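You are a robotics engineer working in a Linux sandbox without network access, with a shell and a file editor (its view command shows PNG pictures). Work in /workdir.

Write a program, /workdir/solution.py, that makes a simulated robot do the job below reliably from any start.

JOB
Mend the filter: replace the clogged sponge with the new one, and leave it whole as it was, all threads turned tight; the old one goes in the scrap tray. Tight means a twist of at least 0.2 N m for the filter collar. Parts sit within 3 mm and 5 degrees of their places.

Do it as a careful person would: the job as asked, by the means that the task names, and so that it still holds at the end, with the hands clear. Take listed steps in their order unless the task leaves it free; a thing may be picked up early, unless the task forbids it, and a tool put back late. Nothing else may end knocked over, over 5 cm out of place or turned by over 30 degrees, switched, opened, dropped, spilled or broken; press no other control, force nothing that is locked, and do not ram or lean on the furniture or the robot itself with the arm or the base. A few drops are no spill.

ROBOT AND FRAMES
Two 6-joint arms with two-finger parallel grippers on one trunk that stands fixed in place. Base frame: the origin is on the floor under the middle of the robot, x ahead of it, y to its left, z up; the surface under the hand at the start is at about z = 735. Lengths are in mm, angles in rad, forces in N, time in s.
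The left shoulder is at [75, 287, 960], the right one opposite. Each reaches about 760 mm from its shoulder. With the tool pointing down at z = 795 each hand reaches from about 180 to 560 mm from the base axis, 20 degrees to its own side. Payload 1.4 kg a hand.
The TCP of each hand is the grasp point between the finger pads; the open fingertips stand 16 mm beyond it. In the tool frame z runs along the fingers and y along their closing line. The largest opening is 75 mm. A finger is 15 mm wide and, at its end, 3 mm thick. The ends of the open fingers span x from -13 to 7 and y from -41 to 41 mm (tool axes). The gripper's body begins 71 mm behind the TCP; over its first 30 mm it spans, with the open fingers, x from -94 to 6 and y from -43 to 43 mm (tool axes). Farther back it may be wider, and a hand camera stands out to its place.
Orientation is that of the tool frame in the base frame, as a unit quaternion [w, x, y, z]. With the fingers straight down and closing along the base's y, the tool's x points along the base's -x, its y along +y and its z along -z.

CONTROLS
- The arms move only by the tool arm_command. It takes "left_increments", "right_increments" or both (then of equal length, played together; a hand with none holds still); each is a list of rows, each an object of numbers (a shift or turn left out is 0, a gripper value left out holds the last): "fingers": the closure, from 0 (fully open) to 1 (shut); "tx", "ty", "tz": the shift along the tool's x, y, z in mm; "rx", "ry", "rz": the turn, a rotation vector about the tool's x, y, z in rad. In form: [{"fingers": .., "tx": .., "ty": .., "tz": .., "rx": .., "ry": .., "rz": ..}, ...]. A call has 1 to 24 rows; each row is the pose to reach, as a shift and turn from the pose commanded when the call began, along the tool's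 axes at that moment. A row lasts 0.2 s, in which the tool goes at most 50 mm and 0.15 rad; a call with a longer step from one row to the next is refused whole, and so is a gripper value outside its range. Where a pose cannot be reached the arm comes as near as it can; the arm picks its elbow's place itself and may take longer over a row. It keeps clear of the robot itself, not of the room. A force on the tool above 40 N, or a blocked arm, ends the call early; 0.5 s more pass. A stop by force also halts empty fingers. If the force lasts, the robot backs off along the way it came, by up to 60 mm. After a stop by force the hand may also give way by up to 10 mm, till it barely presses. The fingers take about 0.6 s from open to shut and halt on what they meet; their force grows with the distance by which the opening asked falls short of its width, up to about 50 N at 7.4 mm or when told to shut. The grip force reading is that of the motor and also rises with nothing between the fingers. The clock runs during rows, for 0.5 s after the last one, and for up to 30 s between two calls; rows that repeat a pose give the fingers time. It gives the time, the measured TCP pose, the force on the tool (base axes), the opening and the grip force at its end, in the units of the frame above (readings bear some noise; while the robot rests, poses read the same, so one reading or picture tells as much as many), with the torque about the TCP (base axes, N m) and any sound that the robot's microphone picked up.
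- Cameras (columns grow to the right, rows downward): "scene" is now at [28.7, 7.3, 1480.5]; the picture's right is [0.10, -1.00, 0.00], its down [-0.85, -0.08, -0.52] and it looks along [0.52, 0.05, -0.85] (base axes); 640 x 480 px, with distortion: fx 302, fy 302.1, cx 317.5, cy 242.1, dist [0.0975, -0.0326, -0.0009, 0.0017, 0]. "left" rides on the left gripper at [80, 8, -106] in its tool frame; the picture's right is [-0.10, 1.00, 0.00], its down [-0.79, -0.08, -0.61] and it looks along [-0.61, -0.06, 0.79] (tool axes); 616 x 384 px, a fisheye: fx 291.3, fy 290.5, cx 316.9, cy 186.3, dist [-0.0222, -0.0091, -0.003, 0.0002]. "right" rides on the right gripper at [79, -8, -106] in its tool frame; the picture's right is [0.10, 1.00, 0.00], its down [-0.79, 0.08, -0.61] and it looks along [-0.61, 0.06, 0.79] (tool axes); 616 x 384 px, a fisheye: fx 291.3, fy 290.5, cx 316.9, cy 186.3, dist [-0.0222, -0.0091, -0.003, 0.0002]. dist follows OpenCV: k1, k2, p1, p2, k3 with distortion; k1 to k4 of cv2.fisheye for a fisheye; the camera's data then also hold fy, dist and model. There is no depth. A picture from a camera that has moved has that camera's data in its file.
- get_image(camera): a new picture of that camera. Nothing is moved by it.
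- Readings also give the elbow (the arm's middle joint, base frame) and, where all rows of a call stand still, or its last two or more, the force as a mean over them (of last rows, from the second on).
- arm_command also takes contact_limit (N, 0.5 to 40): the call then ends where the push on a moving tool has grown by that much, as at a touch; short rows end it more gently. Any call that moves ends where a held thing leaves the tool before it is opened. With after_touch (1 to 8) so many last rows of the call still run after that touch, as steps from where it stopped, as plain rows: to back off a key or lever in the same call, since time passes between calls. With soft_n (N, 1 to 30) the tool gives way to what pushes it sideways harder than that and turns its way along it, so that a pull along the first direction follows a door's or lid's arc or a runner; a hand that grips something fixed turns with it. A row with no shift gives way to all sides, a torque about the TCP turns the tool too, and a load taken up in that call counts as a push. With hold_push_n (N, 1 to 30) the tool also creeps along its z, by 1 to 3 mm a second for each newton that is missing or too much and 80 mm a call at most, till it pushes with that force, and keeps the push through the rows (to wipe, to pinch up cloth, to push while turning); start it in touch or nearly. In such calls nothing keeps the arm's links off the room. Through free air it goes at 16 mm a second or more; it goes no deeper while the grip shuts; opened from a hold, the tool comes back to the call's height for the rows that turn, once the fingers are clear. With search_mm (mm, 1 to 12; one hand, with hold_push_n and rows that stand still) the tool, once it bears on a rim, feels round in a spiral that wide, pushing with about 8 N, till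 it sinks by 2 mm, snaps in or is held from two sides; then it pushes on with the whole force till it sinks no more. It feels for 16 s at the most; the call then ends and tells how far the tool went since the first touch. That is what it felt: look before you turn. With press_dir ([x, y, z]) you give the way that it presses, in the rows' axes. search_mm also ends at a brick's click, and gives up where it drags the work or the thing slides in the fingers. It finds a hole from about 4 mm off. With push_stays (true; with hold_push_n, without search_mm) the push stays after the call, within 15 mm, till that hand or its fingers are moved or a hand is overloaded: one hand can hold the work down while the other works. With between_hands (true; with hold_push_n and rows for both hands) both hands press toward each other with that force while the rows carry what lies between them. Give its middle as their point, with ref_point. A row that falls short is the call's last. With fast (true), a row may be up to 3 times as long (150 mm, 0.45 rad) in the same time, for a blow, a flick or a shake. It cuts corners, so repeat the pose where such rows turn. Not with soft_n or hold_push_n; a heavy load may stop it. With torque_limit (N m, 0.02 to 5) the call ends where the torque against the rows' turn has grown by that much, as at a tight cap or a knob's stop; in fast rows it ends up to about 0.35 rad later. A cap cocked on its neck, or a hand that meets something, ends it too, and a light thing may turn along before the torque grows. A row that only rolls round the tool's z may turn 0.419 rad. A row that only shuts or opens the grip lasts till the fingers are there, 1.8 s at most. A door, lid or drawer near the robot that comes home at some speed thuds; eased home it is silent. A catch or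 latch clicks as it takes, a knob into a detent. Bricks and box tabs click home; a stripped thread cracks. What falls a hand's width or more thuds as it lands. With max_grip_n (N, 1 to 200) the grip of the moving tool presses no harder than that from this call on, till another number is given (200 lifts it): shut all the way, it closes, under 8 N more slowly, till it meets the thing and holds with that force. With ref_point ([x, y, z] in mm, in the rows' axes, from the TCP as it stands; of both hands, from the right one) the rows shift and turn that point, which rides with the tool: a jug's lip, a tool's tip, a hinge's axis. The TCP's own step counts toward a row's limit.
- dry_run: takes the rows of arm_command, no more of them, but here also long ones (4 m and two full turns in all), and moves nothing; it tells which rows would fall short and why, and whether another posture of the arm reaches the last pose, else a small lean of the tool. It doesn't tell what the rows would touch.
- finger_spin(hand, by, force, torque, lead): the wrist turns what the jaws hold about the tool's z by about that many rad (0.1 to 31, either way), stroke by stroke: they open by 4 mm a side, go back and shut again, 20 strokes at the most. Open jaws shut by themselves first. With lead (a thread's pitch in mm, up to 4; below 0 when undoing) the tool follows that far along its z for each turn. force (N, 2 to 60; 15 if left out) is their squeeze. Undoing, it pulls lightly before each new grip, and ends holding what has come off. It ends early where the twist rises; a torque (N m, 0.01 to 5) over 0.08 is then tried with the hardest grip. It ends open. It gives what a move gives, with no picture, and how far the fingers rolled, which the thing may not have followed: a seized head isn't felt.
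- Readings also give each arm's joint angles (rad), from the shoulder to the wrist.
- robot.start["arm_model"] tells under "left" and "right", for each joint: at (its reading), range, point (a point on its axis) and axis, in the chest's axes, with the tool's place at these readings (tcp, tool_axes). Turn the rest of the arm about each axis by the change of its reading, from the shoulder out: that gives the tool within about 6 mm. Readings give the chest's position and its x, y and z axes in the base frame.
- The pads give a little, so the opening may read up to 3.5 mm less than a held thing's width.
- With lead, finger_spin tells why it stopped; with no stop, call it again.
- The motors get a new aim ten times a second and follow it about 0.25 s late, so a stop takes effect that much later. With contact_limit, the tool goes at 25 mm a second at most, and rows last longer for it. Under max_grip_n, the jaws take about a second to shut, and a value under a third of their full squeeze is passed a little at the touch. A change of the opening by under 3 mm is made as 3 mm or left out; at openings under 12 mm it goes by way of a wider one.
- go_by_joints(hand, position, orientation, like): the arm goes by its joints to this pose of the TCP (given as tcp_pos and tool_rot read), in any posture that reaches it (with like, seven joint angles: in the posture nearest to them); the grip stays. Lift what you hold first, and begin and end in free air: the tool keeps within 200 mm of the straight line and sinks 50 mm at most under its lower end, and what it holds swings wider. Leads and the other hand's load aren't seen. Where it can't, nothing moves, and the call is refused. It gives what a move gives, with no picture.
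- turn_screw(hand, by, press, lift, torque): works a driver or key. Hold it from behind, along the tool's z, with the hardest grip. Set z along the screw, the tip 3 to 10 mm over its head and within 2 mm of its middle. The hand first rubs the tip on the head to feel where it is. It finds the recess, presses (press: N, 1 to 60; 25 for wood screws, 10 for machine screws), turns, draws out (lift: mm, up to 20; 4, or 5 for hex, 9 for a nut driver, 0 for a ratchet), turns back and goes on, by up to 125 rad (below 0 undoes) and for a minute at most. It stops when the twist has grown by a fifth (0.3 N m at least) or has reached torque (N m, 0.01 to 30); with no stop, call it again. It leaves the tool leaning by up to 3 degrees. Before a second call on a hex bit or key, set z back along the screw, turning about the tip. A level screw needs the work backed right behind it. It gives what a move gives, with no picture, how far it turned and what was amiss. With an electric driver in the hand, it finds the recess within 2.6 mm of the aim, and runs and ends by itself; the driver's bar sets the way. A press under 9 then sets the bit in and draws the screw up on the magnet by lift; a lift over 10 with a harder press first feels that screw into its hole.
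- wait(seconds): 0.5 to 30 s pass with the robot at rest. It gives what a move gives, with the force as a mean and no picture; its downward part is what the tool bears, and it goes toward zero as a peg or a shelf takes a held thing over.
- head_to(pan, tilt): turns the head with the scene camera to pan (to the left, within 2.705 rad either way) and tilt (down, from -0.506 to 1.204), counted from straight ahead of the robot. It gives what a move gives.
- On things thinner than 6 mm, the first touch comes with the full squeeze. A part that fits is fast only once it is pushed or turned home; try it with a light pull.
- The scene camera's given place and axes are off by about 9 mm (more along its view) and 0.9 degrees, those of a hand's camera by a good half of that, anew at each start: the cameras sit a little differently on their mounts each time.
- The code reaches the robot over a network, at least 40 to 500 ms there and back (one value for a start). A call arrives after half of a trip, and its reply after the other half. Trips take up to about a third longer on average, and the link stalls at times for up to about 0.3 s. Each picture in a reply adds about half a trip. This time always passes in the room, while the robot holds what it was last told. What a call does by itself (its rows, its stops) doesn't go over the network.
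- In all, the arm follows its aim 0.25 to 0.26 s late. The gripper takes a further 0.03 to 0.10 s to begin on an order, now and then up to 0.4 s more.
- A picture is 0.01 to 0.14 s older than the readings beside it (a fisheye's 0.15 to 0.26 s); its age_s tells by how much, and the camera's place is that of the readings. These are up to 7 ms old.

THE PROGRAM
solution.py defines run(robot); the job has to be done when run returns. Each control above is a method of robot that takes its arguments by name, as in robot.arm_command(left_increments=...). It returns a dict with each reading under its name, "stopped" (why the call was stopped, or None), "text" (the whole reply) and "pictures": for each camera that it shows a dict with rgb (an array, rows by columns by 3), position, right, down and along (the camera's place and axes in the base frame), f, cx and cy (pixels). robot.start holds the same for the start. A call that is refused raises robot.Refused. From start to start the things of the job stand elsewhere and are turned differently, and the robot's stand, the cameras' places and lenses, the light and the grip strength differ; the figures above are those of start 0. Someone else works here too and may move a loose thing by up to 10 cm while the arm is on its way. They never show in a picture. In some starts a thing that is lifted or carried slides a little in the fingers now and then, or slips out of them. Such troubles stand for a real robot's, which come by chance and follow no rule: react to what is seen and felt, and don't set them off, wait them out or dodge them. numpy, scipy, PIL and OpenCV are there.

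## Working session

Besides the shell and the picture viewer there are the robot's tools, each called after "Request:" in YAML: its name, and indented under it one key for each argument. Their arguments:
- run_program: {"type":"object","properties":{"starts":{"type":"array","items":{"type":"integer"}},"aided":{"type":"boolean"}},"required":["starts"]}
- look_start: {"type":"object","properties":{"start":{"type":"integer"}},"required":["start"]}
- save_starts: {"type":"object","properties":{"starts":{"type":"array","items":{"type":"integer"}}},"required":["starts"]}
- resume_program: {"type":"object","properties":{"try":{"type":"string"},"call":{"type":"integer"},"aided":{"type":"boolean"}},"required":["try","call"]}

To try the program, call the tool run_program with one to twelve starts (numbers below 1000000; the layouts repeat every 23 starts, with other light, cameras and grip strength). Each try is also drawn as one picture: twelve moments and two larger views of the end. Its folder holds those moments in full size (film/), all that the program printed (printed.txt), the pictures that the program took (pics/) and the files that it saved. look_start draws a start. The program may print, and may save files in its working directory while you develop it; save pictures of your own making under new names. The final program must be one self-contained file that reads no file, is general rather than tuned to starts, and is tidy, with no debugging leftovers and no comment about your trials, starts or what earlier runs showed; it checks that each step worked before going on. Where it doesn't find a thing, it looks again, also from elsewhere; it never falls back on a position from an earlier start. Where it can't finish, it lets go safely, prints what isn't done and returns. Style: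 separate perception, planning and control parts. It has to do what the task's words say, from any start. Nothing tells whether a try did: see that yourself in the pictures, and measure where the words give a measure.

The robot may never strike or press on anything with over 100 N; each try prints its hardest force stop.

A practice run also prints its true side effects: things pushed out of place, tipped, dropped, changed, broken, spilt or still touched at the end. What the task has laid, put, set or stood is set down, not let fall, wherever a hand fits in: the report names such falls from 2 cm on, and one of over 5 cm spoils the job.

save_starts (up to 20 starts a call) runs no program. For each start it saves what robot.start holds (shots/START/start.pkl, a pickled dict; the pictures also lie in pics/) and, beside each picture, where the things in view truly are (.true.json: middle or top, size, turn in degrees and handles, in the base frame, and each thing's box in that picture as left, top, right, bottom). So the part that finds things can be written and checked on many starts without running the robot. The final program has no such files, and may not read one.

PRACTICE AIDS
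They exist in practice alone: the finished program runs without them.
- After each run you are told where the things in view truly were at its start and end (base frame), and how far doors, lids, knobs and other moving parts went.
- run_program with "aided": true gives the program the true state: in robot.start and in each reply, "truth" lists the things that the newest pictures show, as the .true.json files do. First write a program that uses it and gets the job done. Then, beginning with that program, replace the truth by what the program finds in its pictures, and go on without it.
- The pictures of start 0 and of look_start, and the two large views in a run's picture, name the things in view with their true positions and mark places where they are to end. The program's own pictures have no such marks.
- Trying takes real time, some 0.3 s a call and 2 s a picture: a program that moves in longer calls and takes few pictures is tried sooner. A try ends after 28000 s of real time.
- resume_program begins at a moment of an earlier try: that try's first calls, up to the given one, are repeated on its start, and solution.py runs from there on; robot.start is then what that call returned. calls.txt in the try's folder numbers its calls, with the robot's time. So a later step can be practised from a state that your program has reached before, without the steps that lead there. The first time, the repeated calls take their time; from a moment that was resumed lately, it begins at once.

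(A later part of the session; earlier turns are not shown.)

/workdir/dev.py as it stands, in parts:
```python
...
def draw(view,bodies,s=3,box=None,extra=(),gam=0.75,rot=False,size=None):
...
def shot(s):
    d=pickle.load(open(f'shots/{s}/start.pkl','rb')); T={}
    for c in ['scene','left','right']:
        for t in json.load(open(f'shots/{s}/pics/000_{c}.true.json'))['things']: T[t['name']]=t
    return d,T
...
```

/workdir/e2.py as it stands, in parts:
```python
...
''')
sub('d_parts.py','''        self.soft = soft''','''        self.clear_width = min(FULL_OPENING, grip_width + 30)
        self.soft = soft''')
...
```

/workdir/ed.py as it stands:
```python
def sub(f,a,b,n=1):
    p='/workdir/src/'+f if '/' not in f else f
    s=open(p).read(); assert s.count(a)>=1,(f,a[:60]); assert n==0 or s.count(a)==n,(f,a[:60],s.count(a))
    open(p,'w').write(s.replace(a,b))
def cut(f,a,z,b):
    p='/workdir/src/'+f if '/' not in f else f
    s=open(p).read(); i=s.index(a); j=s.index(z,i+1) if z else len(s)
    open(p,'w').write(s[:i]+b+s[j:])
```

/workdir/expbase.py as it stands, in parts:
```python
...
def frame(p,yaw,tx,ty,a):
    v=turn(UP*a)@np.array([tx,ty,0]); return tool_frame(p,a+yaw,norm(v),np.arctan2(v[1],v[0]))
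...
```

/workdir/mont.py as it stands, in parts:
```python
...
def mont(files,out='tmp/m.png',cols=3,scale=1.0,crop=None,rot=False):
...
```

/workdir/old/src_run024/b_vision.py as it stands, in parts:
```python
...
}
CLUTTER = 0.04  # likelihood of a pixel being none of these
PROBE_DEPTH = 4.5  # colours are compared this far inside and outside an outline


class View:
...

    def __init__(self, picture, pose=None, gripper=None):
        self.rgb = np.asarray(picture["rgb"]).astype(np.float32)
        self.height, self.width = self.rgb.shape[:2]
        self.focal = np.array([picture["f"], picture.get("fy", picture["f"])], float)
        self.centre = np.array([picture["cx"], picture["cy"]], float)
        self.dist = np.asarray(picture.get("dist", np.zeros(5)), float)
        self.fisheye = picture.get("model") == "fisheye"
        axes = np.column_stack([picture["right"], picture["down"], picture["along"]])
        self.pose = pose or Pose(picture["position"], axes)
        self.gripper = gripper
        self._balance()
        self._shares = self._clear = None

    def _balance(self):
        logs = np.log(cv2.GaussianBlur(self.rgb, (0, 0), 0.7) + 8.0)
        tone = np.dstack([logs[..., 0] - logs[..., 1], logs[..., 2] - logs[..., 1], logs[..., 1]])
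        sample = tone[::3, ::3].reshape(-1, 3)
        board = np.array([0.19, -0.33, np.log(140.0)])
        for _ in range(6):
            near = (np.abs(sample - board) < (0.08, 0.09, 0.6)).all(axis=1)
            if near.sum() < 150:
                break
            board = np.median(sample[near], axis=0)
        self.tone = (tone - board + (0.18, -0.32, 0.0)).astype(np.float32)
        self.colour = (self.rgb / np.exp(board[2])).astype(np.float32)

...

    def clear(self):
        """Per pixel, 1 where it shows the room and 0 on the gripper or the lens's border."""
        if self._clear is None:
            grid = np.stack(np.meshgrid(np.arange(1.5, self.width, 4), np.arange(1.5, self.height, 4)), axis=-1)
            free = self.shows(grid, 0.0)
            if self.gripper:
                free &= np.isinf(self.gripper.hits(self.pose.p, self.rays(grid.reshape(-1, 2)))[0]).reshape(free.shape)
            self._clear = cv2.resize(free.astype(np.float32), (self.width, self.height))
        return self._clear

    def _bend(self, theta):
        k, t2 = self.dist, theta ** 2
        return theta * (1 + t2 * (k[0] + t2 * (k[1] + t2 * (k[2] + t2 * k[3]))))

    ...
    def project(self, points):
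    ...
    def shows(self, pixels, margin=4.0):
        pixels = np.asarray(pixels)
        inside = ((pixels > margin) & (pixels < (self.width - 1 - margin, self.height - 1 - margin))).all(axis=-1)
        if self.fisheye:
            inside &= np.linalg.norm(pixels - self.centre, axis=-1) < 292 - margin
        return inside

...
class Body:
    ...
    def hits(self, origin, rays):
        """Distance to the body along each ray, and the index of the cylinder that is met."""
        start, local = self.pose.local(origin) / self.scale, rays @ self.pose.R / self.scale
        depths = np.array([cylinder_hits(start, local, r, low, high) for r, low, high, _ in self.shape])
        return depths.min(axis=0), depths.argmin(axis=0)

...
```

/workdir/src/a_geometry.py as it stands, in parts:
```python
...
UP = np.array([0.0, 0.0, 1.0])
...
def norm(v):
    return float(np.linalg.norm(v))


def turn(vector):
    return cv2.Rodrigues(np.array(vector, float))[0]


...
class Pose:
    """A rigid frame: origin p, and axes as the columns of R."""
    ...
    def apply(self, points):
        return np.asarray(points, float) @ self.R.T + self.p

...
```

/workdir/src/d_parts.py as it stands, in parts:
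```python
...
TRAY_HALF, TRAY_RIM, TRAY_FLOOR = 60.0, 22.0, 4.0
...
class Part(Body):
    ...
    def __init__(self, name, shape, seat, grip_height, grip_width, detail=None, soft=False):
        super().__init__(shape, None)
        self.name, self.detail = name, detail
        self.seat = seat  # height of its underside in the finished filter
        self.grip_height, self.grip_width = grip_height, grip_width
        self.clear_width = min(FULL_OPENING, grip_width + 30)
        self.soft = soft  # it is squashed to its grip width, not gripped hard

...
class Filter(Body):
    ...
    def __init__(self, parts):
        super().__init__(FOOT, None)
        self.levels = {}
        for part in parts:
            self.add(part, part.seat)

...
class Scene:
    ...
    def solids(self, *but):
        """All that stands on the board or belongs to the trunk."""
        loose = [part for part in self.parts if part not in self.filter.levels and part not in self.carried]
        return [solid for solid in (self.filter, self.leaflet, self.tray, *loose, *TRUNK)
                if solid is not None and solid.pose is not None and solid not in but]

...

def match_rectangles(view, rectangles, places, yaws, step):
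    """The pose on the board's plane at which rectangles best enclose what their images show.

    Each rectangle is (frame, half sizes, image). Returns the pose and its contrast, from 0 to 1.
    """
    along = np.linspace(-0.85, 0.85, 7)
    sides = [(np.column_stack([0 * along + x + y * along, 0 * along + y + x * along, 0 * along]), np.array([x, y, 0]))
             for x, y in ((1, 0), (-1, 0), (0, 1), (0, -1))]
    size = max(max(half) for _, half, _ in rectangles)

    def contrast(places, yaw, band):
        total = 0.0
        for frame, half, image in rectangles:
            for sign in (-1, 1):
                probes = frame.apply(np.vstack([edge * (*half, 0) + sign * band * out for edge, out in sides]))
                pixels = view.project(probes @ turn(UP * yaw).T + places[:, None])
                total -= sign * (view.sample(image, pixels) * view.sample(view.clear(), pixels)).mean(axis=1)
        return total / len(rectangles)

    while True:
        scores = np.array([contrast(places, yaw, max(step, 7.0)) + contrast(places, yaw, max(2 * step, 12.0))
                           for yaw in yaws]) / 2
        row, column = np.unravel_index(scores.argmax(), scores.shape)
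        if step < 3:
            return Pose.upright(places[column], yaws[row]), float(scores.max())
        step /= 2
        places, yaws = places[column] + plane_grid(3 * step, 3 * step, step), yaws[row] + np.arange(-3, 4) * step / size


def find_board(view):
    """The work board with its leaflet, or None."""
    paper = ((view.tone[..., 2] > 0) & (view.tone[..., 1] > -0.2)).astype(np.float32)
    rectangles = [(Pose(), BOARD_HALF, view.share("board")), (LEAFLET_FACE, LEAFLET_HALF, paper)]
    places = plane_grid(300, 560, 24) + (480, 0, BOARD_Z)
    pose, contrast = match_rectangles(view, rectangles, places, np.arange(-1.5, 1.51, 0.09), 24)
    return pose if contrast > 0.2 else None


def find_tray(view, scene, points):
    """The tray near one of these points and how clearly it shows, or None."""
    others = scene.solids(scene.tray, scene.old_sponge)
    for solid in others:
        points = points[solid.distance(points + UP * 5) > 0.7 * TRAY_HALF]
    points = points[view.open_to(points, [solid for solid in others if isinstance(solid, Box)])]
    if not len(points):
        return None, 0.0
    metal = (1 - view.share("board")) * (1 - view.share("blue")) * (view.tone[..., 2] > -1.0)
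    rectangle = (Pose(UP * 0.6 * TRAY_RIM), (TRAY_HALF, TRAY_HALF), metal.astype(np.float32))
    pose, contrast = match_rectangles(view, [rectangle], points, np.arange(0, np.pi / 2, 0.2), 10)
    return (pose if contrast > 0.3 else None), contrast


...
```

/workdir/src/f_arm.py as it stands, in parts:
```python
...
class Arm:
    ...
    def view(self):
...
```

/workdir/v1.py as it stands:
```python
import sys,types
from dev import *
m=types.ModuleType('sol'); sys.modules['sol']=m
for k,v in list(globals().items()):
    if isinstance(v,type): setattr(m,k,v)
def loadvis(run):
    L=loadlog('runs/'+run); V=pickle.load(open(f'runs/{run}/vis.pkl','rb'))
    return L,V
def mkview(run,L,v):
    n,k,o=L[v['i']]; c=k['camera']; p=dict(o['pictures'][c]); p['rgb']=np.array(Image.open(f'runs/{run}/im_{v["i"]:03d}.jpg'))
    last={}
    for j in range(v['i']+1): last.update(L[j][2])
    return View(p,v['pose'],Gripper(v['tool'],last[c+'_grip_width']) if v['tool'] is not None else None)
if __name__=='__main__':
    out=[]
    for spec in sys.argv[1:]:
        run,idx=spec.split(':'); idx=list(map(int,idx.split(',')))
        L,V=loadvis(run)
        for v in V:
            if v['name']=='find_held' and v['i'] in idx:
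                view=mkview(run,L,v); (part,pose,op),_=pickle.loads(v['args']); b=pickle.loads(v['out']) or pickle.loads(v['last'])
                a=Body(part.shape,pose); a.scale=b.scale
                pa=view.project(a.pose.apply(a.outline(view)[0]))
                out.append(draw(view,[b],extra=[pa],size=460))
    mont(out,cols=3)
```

View /workdir/tmp/m.png

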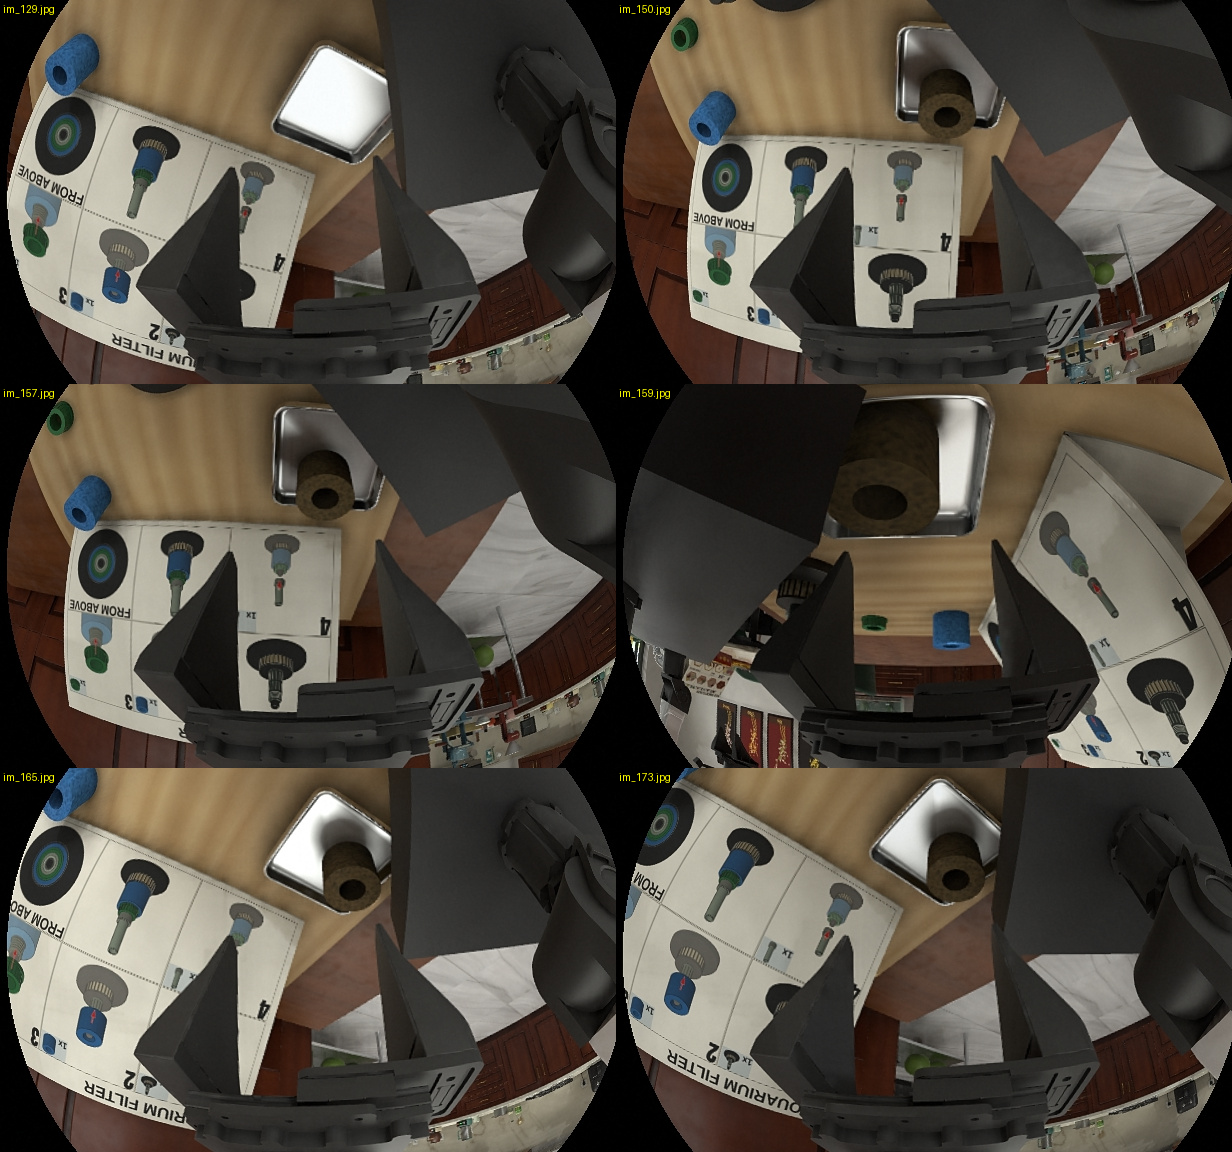

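```bash
cd /workdir && cat ed.py && cat dev.py | head -60 && cat t_held.py && grep -n "View" mock.py && ./py - <<'E'
import json,glob
for f in sorted(glob.glob('shots/6/pics/*scene*.true.json')):
    T=json.load(open(f)); print([t for t in (T if isinstance(T,list) else T.get('things',T)) if 'tray' in str(t)][:2])
E
```

```text
def sub(f,a,b,n=1):
    p='/workdir/src/'+f if '/' not in f else f
    s=open(p).read(); assert s.count(a)>=1,(f,a[:60]); assert n==0 or s.count(a)==n,(f,a[:60],s.count(a))
    open(p,'w').write(s.replace(a,b))
def cut(f,a,z,b):
    p='/workdir/src/'+f if '/' not in f else f
    s=open(p).read(); i=s.index(a); j=s.index(z,i+1) if z else len(s)
    open(p,'w').write(s[:i]+b+s[j:])
import glob,pickle,json,sys
import numpy as np
from PIL import Image, ImageDraw
from mont import mont
np.set_printoptions(precision=2,suppress=True,linewidth=200)
for f in sorted(glob.glob('/workdir/src/[a-y]_*.py')): exec(compile(open(f).read(),f,'exec'))
def draw(view,bodies,s=3,box=None,extra=(),gam=0.75,rot=False,size=None):
    px=[view.project(b.pose.apply(b.outline(view,[o for o in bodies if o is not b])[0])) for b in bodies]+[np.atleast_2d(e) for e in extra]
    A=np.vstack(px) if px else np.zeros((0,2))
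    if box is None:
        if len(A)==0: box=(0,0,view.width,view.height)
        else:
            c=(A.min(0)+A.max(0))/2; h=(A.max(0)-A.min(0)).max()/2+12; box=tuple(int(v) for v in np.r_[c-h,c+h])
    if size: s=size/(box[2]-box[0])
    im=Image.fromarray((255*(view.rgb/255)**gam).astype('uint8')).crop(box); im=im.resize((int(im.width*s),int(im.height*s)),Image.BICUBIC)
    d=ImageDraw.Draw(im)
    for P,c in zip(px,['red','yellow','cyan','magenta']*5):
        for u,v in (P-box[:2]+0.5)*s: d.rectangle([u-.5,v-.5,u+.5,v+.5],fill=c)
    return np.array(im.rotate(180) if rot else im)
def loadlog(d): return pickle.load(open(d+'/log.pkl','rb'))
def pics(log,cam=None):
    last={}
    for i,(n,k,o) in enumerate(log):
        last.update(o)
        for c,p in o.get('pictures',{}).items():
            if cam is None or c in cam: yield i,c,p,dict(last)
def truth(o): return {t['name']:t for t in o.get('truth',[])}
def shot(s):
    d=pickle.load(open(f'shots/{s}/start.pkl','rb')); T={}
    for c in ['scene','left','right']:
        for t in json.load(open(f'shots/{s}/pics/000_{c}.true.json'))['things']: T[t['name']]=t
    return d,T
def toolpose(o,h):
    q=o[h+'_tool_rot']; return Pose(o[h+'_tcp_pos'],Rotation.from_quat([*q[1:],q[0]]).as_matrix())
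def nominal(h):
    s=1 if h=='left' else -1
    R=np.array([[-0.0976*s,0.9952,0],[-0.7873,-0.0772*s,-0.6117],[-0.6088,-0.0597*s,0.7911]]).T
    return Pose([79.5,8*s,-105.9],Rotation.from_matrix(R).as_matrix())
def campose(p): return Pose(p['position'],Rotation.from_matrix(np.column_stack([p['right'],p['down'],p['along']])).as_matrix())
from held_data import *
import time
R=records(); sc=Scene(); P={p.name:p for p in sc.parts}
name=sys.argv[1]; rng=np.random.default_rng(0); rows=[]; bad=[]
TN={'collar':'filter collar'}
S=[r for r in R if r['name']==name]
for r in S:
    v=rview(r); t=time.time(); b=find_held(v,P[name],r['prior'],r['op']); dt=time.time()-t
    T=r['truth'].get(TN.get(name,name))
    if b is None: print('none',r['run'],r['i'],T and T['tilt']); bad.append(draw(v,[Body(P[name].detail,r['prior'])],size=230)); continue
    tilt=np.degrees(angle_between(UP,b.pose.axis))
    if b.quality<0.7 or (T and abs(tilt-T['tilt'])>3.5): print('low',r['run'],r['i'],round(b.quality,2),round(tilt,1),T and T['tilt']); bad.append(draw(v,[b],size=230))
    for k in range(2):
        pr=b.pose.raised(rng.uniform(-12,12)).shifted(r['prior'].R[:,0]*rng.uniform(-3,3)); pr=pr.turned(turn(r['prior'].R[:,1]*rng.uniform(-.2,.2)),r['tool'].p)
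        pr=Pose(pr.p,swing(r['prior'].axis,pr.axis)@r['prior'].R)
        c=find_held(v,P[name],pr,r['op'])
        rows.append((b.quality,dt,*( (c.quality,norm(c.pose.p-b.pose.p),np.degrees(angle_between(c.pose.axis,b.pose.axis))) if c else (0,-1,-1))))
A=np.array(rows); print(name,len(A),'q',np.percentile(A[:,0],[0,10,50]),'dt',A[:,1].max(),'none',(A[:,3]<0).sum(),'wrong',((A[:,3]>2)|(A[:,4]>3)).sum())
print(A[(A[:,3]>2)|(A[:,4]>3)][:20])
if bad: mont(bad[:24],out=f'tmp/{name[0]}.png',cols=6)
18:class View:
[{'name': 'scrap tray', 'centre': [210.0, 369.0, 755.0], 'size': [120.0, 120.0, 22.0], 'yaw': -44.0, 'tilt': 0, 'foot_top_z': [744.0, 766.0], 'box': [213, 227, 262, 263]}]
```

```bash
cd /workdir && cat > t_tray.py <<'E'
from v1 import *
rows=[]; ims=[]
for d in sorted(sum((glob.glob(a) for a in sys.argv[1:]),[])):
    run=d.split('/')[1]
    try: L,V=loadvis(run)
    except Exception: continue
    start=int(run.split('start')[1].split('_')[0]); T=shot(start%23)[1]['scrap tray']
    for v in V:
        if v['name']!='find_tray' or v['tool'] is None: continue
        try: view=mkview(run,L,v); (scene,points),_=pickle.loads(v['args'])
        except Exception as e: continue
        old=pickle.loads(v['out'])[0]; new,c=find_tray(view,scene,points)
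        tt={t['name']:t for t in v['truth'] or []}
        true=np.array(tt.get('scrap tray',T)['centre'][:2],float)
        f=tt.get('filter foot'); off=scene.filter.pose.p[:2]-f['centre'][:2] if f else np.zeros(2)
        e=lambda p:norm(p.p[:2]-true-off) if p else 99
        rows.append((e(old),e(new),c))
        if e(new)>9 or e(old)>12:
            print(run,v['i'],'old %.0f new %.0f c %.2f'%rows[-1])
            if new and e(new)>9:
                sq=np.vstack([np.linspace(a,b,20) for a,b in (((-1,-1,0),(1,-1,0)),((1,-1,0),(1,1,0)),((1,1,0),(-1,1,0)),((-1,1,0),(-1,-1,0)))])*60+UP*22
                ims.append(draw(view,[],extra=[view.project(new.apply(sq))],size=230))
A=np.array(rows); print(len(A),'old',np.percentile(A[:,0],[50,90,100]),'new',np.percentile(A[:,1],[50,90,100]),'c',np.percentile(A[:,2],[0,10,50]))
if ims: mont(ims[:24],cols=6)
E
./py - <<'E'
from ed import *
cut('b_vision.py','CLUTTER = 0.04','PROBE_DEPTH','''CLUTTER = 0.04  # likelihood of a pixel being none of these
BOARD_TONE = ((0.2, -0.35, 4.8), (0.16, 0.17, 0.8))  # the same for the board before balancing, in any light
''')
sub('b_vision.py','def __init__(self, picture, pose=None, gripper=None):','def __init__(self, picture, pose=None, gripper=None, floor=None):')
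cut('b_vision.py','        self._balance()\n','        for _ in range(6):\n            near','''        self._balance(floor)
        self._shares = self._clear = None

    def _balance(self, floor):
        """Set all colours off against the board's, which is read at these points on it if enough of them show."""
        logs = np.log(cv2.GaussianBlur(self.rgb, (0, 0), 0.7) + 8.0)
        tone = np.dstack([logs[..., 0] - logs[..., 1], logs[..., 2] - logs[..., 1], logs[..., 1]])
        sample, board = tone[::3, ::3].reshape(-1, 3), np.array(BOARD_TONE[0])
        on_floor = [] if floor is None else [self.sample(tone, self.project(floor)[None])[0]]
        for tones in on_floor + [sample]:
            likely = (np.abs(tones - board) < BOARD_TONE[1]).all(axis=1)
            if likely.sum() > 40:
                board = np.median(tones[likely], axis=0)
                break
''')
cut('b_vision.py','    def clear(self):','    def _bend','''    def free_of(self, solids):
        """Per pixel, 0 on these solids and on the lens's border, and else 1."""
        grid = np.stack(np.meshgrid(np.arange(1.5, self.width, 4), np.arange(1.5, self.height, 4)), axis=-1)
        free, rays = self.shows(grid, 0.0), self.rays(grid.reshape(-1, 2))
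        for solid in solids:
            free &= np.isinf(solid.hits(self.pose.p, rays)[0]).reshape(free.shape)
        return cv2.resize(free.astype(np.float32), (self.width, self.height))

    def clear(self):
        """Per pixel, 1 where it shows the room and not the gripper."""
        if self._clear is None:
            self._clear = self.free_of([self.gripper] if self.gripper else [])
        return self._clear

''')
cut('d_parts.py','def match_rectangles','    along = np.linspace(-0.85','''def match_rectangles(view, rectangles, clear, places, yaws, step):
    """The pose on the board's plane at which rectangles best enclose what their images show, where all is clear.

    Each rectangle is (frame, half sizes, image). Returns the pose and its contrast, from 0 to 1.
    """
''')
cut('d_parts.py','            for sign in (-1, 1):\n                probes','        return total / len','''            probes = [frame.apply(np.vstack([edge * (*half, 0) + sign * band * out for edge, out in sides]))
                      for sign in (-1, 1)]
            inner, outer = (view.project(ring @ turn(UP * yaw).T + places[:, None]) for ring in probes)
            total += ((view.sample(image, inner) - view.sample(image, outer))
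                      * view.sample(clear, inner) * view.sample(clear, outer)).mean(axis=1)
''')
sub('d_parts.py','match_rectangles(view, rectangles, places, np.arange(-1.5','match_rectangles(view, rectangles, view.clear(), places, np.arange(-1.5')
sub('d_parts.py','''    pose, contrast = match_rectangles(view, [rectangle], points,''','''    clear = view.clear() * cv2.erode(view.free_of(scene.solids(scene.tray, scene.leaflet)), np.ones((5, 5)))
    pose, contrast = match_rectangles(view, [rectangle], clear, points,''')
E
./py t_tray.py 'runs/019*' 'runs/020*' 'runs/021*' 'runs/024*'
```

```text
019_start0 121 old 15 new 15 c 0.78
019_start0 153 old 18 new 16 c 0.56
019_start0 162 old 13 new 13 c 0.48Traceback (most recent call last):
  File "/workdir/t_tray.py", line 7, in <module>
    start=int(run.split('start')[1].split('_')[0]); T=shot(start%23)[1]['scrap tray']
                                                      ~~~~~~~~~~~~~~~~~^^^^^^^^^^^^^^
KeyError: 'scrap tray'
```

```bash
cd /workdir && sed -i "s/T=shot(start%23)\[1\]\['scrap tray'\]/T=shot(start%23)[1].get('scrap tray')/; s/        true=np.array(tt.get/        if not tt.get('scrap tray',T): continue\n        true=np.array(tt.get/" t_tray.py && ./py t_tray.py 'runs/019*' 'runs/020*' 'runs/021*' 'runs/024*'
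```

```text
019_start0 121 old 15 new 15 c 0.78
019_start0 153 old 18 new 16 c 0.56
019_start0 162 old 13 new 13 c 0.48
019_start11 135 old 15 new 15 c 0.78
019_start18 128 old 10 new 10 c 0.77
019_start18 162 old 99 new 99 c 0.23
019_start2 152 old 16 new 16 c 0.55
019_start6 129 old 17 new 17 c 0.50
019_start6 147 old 20 new 21 c 0.52
019_start6 159 old 22 new 23 c 0.52
019_start6 176 old 22 new 22 c 0.51
019_start6 188 old 21 new 21 c 0.50
021_start46 129 old 13 new 13 c 0.80
021_start46 178 old 13 new 13 c 0.66
021_start48 134 old 16 new 16 c 0.84
021_start51 134 old 9 new 9 c 0.73
021_start53 123 old 12 new 12 c 0.82
021_start53 144 old 9 new 9 c 0.68
021_start57 163 old 11 new 11 c 0.76
021_start64 120 old 9 new 9 c 0.79
021_start66 160 old 10 new 10 c 0.73
024_start74 133 old 9 new 9 c 0.68
024_start74 183 old 9 new 14 c 0.51
024_start75 129 old 17 new 1 c 0.40
024_start75 150 old 23 new 11 c 0.31
024_start75 153 old 20 new 5 c 0.37
024_start75 165 old 15 new 13 c 0.31
024_start75 168 old 27 new 13 c 0.31
024_start75 173 old 26 new 12 c 0.32
024_start75 176 old 24 new 4 c 0.30
024_start77 123 old 13 new 13 c 0.79
024_start80 157 old 12 new 11 c 0.74
024_start80 182 old 10 new 10 c 0.53
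024_start83 122 old 17 new 17 c 0.80
024_start87 163 old 12 new 12 c 0.67
62 old [ 9.94 21.7  99.  ] new [ 9.06 16.63 99.  ] c [0.23 0.37 0.7 ]
```

View /workdir/tmp/m.png

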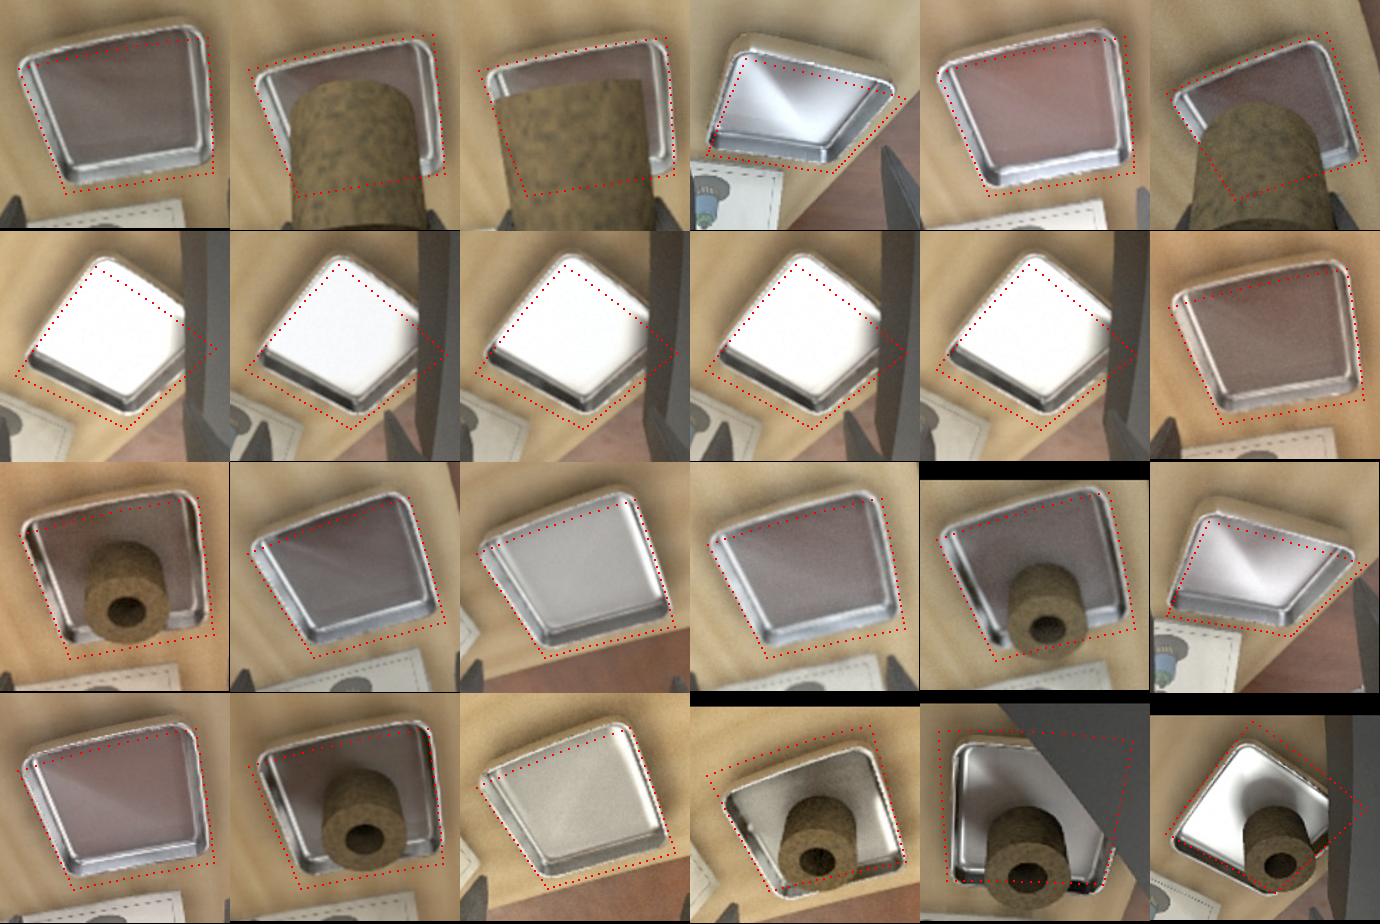

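```bash
cd /workdir && ./py - <<'E'
from ed import *
sub('d_parts.py','rectangle = (Pose(UP * 0.6 * TRAY_RIM), (TRAY_HALF, TRAY_HALF), metal','rectangle = (Pose(UP * TRAY_RIM), (TRAY_HALF - 2, TRAY_HALF - 2), metal')
E
./py t_tray.py 'runs/019*' 'runs/020*' 'runs/021*' 'runs/024*'
```

```text
019_start0 121 old 15 new 8 c 0.77
019_start0 153 old 18 new 22 c 0.58
019_start0 162 old 13 new 20 c 0.50
019_start11 135 old 15 new 6 c 0.80
019_start18 162 old 99 new 99 c 0.23
019_start2 152 old 16 new 18 c 0.56
019_start6 129 old 17 new 13 c 0.51
019_start6 147 old 20 new 16 c 0.52
019_start6 159 old 22 new 16 c 0.50
019_start6 176 old 22 new 15 c 0.48
019_start6 188 old 21 new 14 c 0.48
021_start46 129 old 13 new 6 c 0.80
021_start46 178 old 13 new 6 c 0.65
021_start48 134 old 16 new 9 c 0.83
021_start48 160 old 8 new 10 c 0.71
024_start74 183 old 9 new 19 c 0.52
024_start75 129 old 17 new 6 c 0.40
024_start75 150 old 23 new 99 c 0.28
024_start75 153 old 20 new 9 c 0.36
024_start75 165 old 15 new 9 c 0.31
024_start75 168 old 27 new 19 c 0.33
024_start75 173 old 26 new 6 c 0.33
024_start75 176 old 24 new 5 c 0.33
024_start77 123 old 13 new 6 c 0.79
024_start77 143 old 10 new 10 c 0.63
024_start83 122 old 17 new 11 c 0.80
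024_start87 163 old 12 new 10 c 0.68
024_start89 158 old 8 new 9 c 0.63
024_start90 188 old 11 new 12 c 0.82
024_start90 210 old 12 new 11 c 0.69
62 old [ 9.94 21.7  99.  ] new [ 6.39 17.56 99.  ] c [0.23 0.37 0.7 ]
```

View /workdir/tmp/m.png

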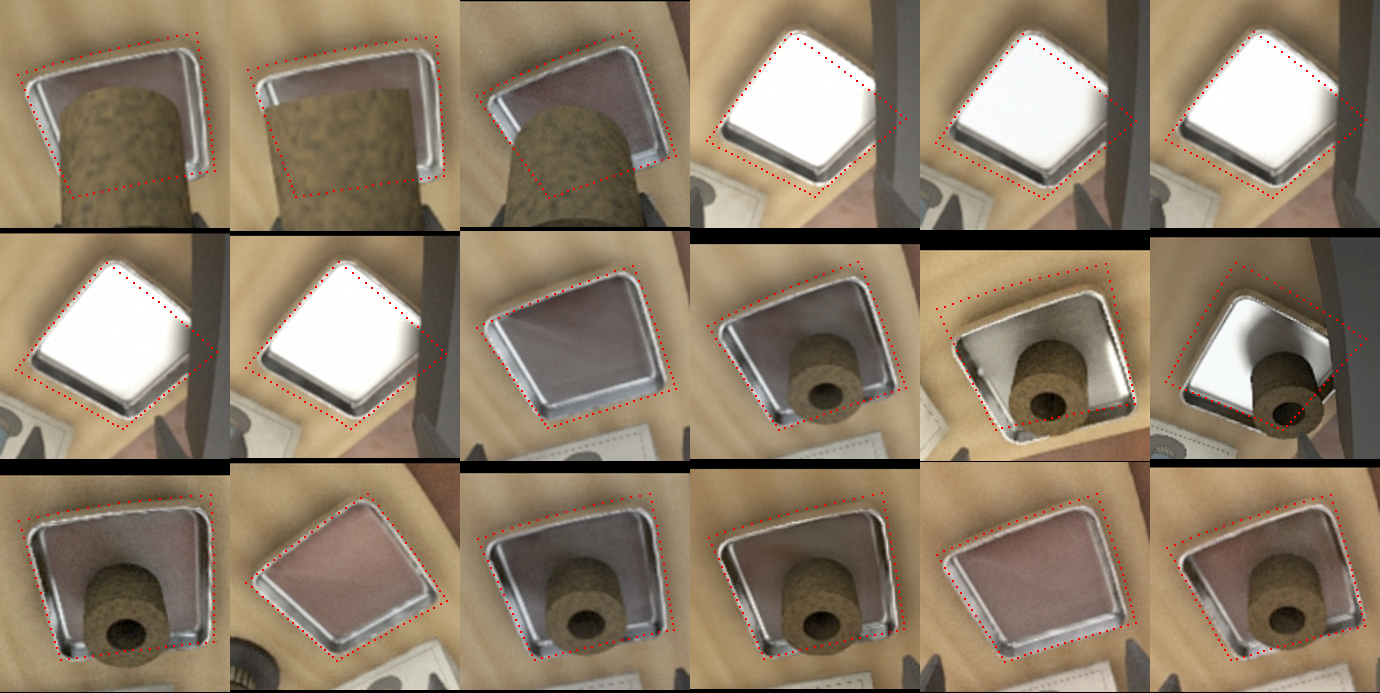

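```bash
cd /workdir && ./py - <<'E'
from ed import *
sub('d_parts.py','''            total += ((view.sample(image, inner) - view.sample(image, outer))
                      * view.sample(clear, inner) * view.sample(clear, outer)).mean(axis=1)
''','''            shown = view.sample(clear, inner) * view.sample(clear, outer)
            step = view.sample(image, inner) - view.sample(image, outer)
            total += (shown * step).mean(axis=1) / np.maximum(shown.mean(axis=1), 0.7)
''')
sub('d_parts.py','''contrast(places, yaw, max(step, 7.0)) + contrast(places, yaw, max(2 * step, 12.0))
                           for yaw in yaws]) / 2''','''contrast(places, yaw, max(step, 4.0)) + contrast(places, yaw, max(2 * step, 9.0))
                           for yaw in yaws]) / 2''')
sub('d_parts.py','''            step = view.sample(image, inner) - view.sample(image, outer)
            total += (shown * step)''','''            change = view.sample(image, inner) - view.sample(image, outer)
            total += (shown * change)''')
sub('d_parts.py','along = np.linspace(-0.85, 0.85, 7)','along = np.linspace(-0.85, 0.85, 8)')
sub('d_parts.py','(view.tone[..., 2] > -1.0)','(view.tone[..., 2] > -1.6)')
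E
./py t_tray.py 'runs/021*' 'runs/024*' 'runs/019_start6'
```

```text
019_start6 129 old 17 new 6 c 0.62
019_start6 147 old 20 new 11 c 0.64
019_start6 159 old 22 new 11 c 0.62
019_start6 176 old 22 new 12 c 0.64
019_start6 188 old 21 new 11 c 0.66
021_start46 129 old 13 new 3 c 0.70
021_start46 178 old 13 new 4 c 0.74
021_start48 134 old 16 new 6 c 0.81
024_start75 129 old 17 new 7 c 0.56
024_start75 150 old 23 new 2 c 0.44
024_start75 153 old 20 new 3 c 0.45
024_start75 165 old 15 new 4 c 0.48
024_start75 168 old 27 new 5 c 0.43
024_start75 173 old 26 new 4 c 0.49
024_start75 176 old 24 new 3 c 0.45
024_start77 123 old 13 new 6 c 0.72
024_start83 122 old 17 new 11 c 0.72
024_start90 210 old 12 new 11 c 0.77
52 old [ 9.69 21.7  26.51] new [ 4.47 10.31 11.95] c [0.43 0.5  0.74]
```

View /workdir/tmp/m.png

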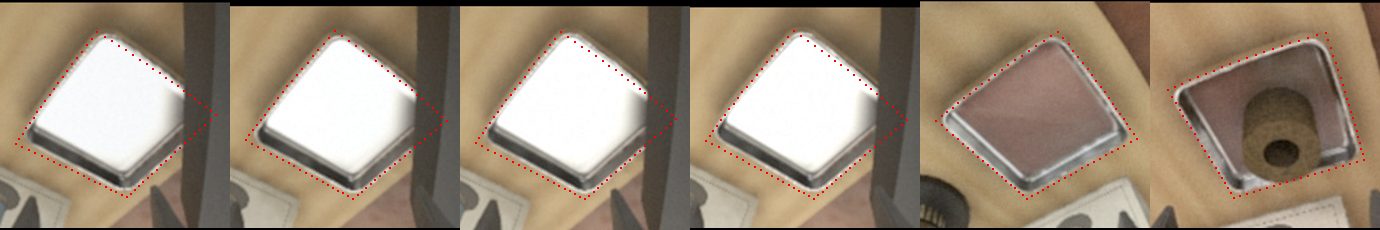

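```bash
cd /workdir && grep -n "\.view()\|View(" src/*.py | grep -v "^src/b_" && sed -n 10,75p mock.py
```

```text
src/c_gripper.py:59:    views = [(View(picture, nominal), *finger_outline(opening)) for picture, opening in shots]
src/f_arm.py:168:        return View(picture, tool * self.mount, Gripper(tool, self.opening))
src/g_handling.py:54:            view = View(self.link.picture("scene"))
src/g_handling.py:85:        view = view or arm.view()
src/g_handling.py:109:        view = arm.view()
src/g_handling.py:141:        yield View(self.link.picture("scene"))
src/g_handling.py:149:            yield arm.view()
src/g_handling.py:159:            if self.sight_tray(arm.view(), WIDE_REACH):
src/g_handling.py:247:        view = view or arm.view()
src/h_job.py:298:        body = find_body(arm.view(), rest.shape, [rest.pose, rest.pose.raised(10)], plane_grid(6, 6, 3.0), [held], 5.0)
W.place_board(Pose(np.r_[t['top'][:2],744]-Rb@(-50,180,0),Rb)); W.place_tray(W.board*Pose((-50,180,0)))
W.filter.pose=Pose(np.r_[T['filter foot']['centre'][:2],744])
W.new_sponge.pose=Pose(np.r_[T['new sponge']['centre'][:2] if 'new sponge' in T else (169,-448),744])
rng=np.random.default_rng(s+len(opts))
def twin(shape):
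    if shape[0][3]=='dark': return W.filter
    return next(p for p in W.parts if p.shape[0][3]==shape[0][3])
def truepose(b): return b.pose if b is W.filter else W.pose_of(b)
class View:
    def __init__(self,p,pose=None,gripper=None): self.pose=pose or Pose(p['position']); self.gripper=gripper
def find_board(v): return W.board
def find_tray(v,sc,pts): return W.tray.pose.raised(-11),1.0
def calibrate_mount(n,s): return n,1.0
def seen(shape):
    b=Body(shape,truepose(twin(shape))); b.quality=b.match=0.8; b.seen_height=10; return b
def find_body(v,shape,poses,shifts,others,*a,**k):
    b=seen(shape); return b if norm(b.middle-poses[0].apply(UP*b.height/2))<np.abs(shifts).max()*1.3+8 else None
def find_anywhere(v,sc,thing): return None if twin(thing.shape) in W.filter.levels else seen(thing.shape)
def find_level(v,sc,part,lo,hi):
    h=W.filter.levels.get(twin(part.shape)); return h if h is not None and lo-2<h<hi+2 else None
def find_held(v,part,pose,w):
    if not any(h and h[0] is twin(part.shape) for h in R.held.values()): return None
    b=seen(part.shape)
    if np.dot(b.pose.axis,pose.axis)<0: b.pose=Pose.along(b.pose.apply(UP*b.height),-b.pose.axis)
    return b
def fills_fingers(v,part): return False
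def _mfit(self,*a,**k):
    b=seen(self.shape); self.pose,self.quality=b.pose,0.8; return self
Body.fit=_mfit
DEAD_BAND=DEAD_BAND*0.05
PLAN=[0]; _st=Arm.straining
PUSH={}
def straining(self,f,q):
    if not PLAN[0]: PUSH[self.name]=f[2]
    return _st(self,f,q)*(1 if PLAN[0] else 0)
Arm.straining=straining
_tug=Planner.tug
def tug(self,*a):
    PLAN[0]=1
    try: return _tug(self,*a)
    finally: PLAN[0]=0
Planner.tug=tug
class Robot:
    class Refused(Exception): pass
    def __init__(self):
        self.start=st; chest=Pose(st["chest position"], np.array(st["chest axes"]).T); self.t=0; self.tz=0; self.worst=(99,None); self.drops=[o[5:] for o in opts if o.startswith('drop:')]
        self.K={h:Kinematics(st['arm_model'][h],chest) for h in ('left','right')}; self.q={h:K.home.copy() for h,K in self.K.items()}
        self.w={h:75.0 for h in self.K}; self.held={h:None for h in self.K}; self.minq3=9; self.cmd={h:K.forward(self.q[h]) for h,K in self.K.items()}
    def reply(self,text='',stopped=None):
        o={'time':self.t,'text':text,'stopped':stopped,'pictures':{}}
        for h,K in self.K.items():
            t=K.forward(self.q[h]); x,y,z,w=Rotation.from_matrix(t.R).as_quat(); q=np.zeros(7); q[K.used]=self.q[h]
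            o.update({h+'_tcp_pos':t.p,h+'_tool_rot':[w,x,y,z],h+'_joint angles':q,h+'_grip_width':self.w[h],h+'_wrist_force':[0,0,0],h+'_ft_torque':[0,0,self.tz],h+'_grasp_force':0})
        return o
    def get_image(self,camera): self.t+=0.3; return {**self.reply(),'pictures':{camera:st['pictures'][camera]}}
    def wait(self,seconds): self.t+=seconds; return self.reply()
    def head_to(self,**k): return self.reply()
    def arm_command(self,**k):
        text=''; stopped=None; self.tz=0; both='left_increments' in k and 'right_increments' in k
        for h,K in self.K.items():
            rows=k.get(h+'_increments')
            if not rows: continue
            assert len(rows)<=24
            o=self.cmd[h]; last=o; lastp=K.forward(self.q[h]); o2='left' if h=='right' else 'right'
            for i,r in enumerate(rows):
                p=o*Pose([r['tx'],r['ty'],r['tz']],turn([r['rx'],r['ry'],r['rz']])); d,a=last.gap(p); assert d<=50 and a<=0.15,(d,a)
```

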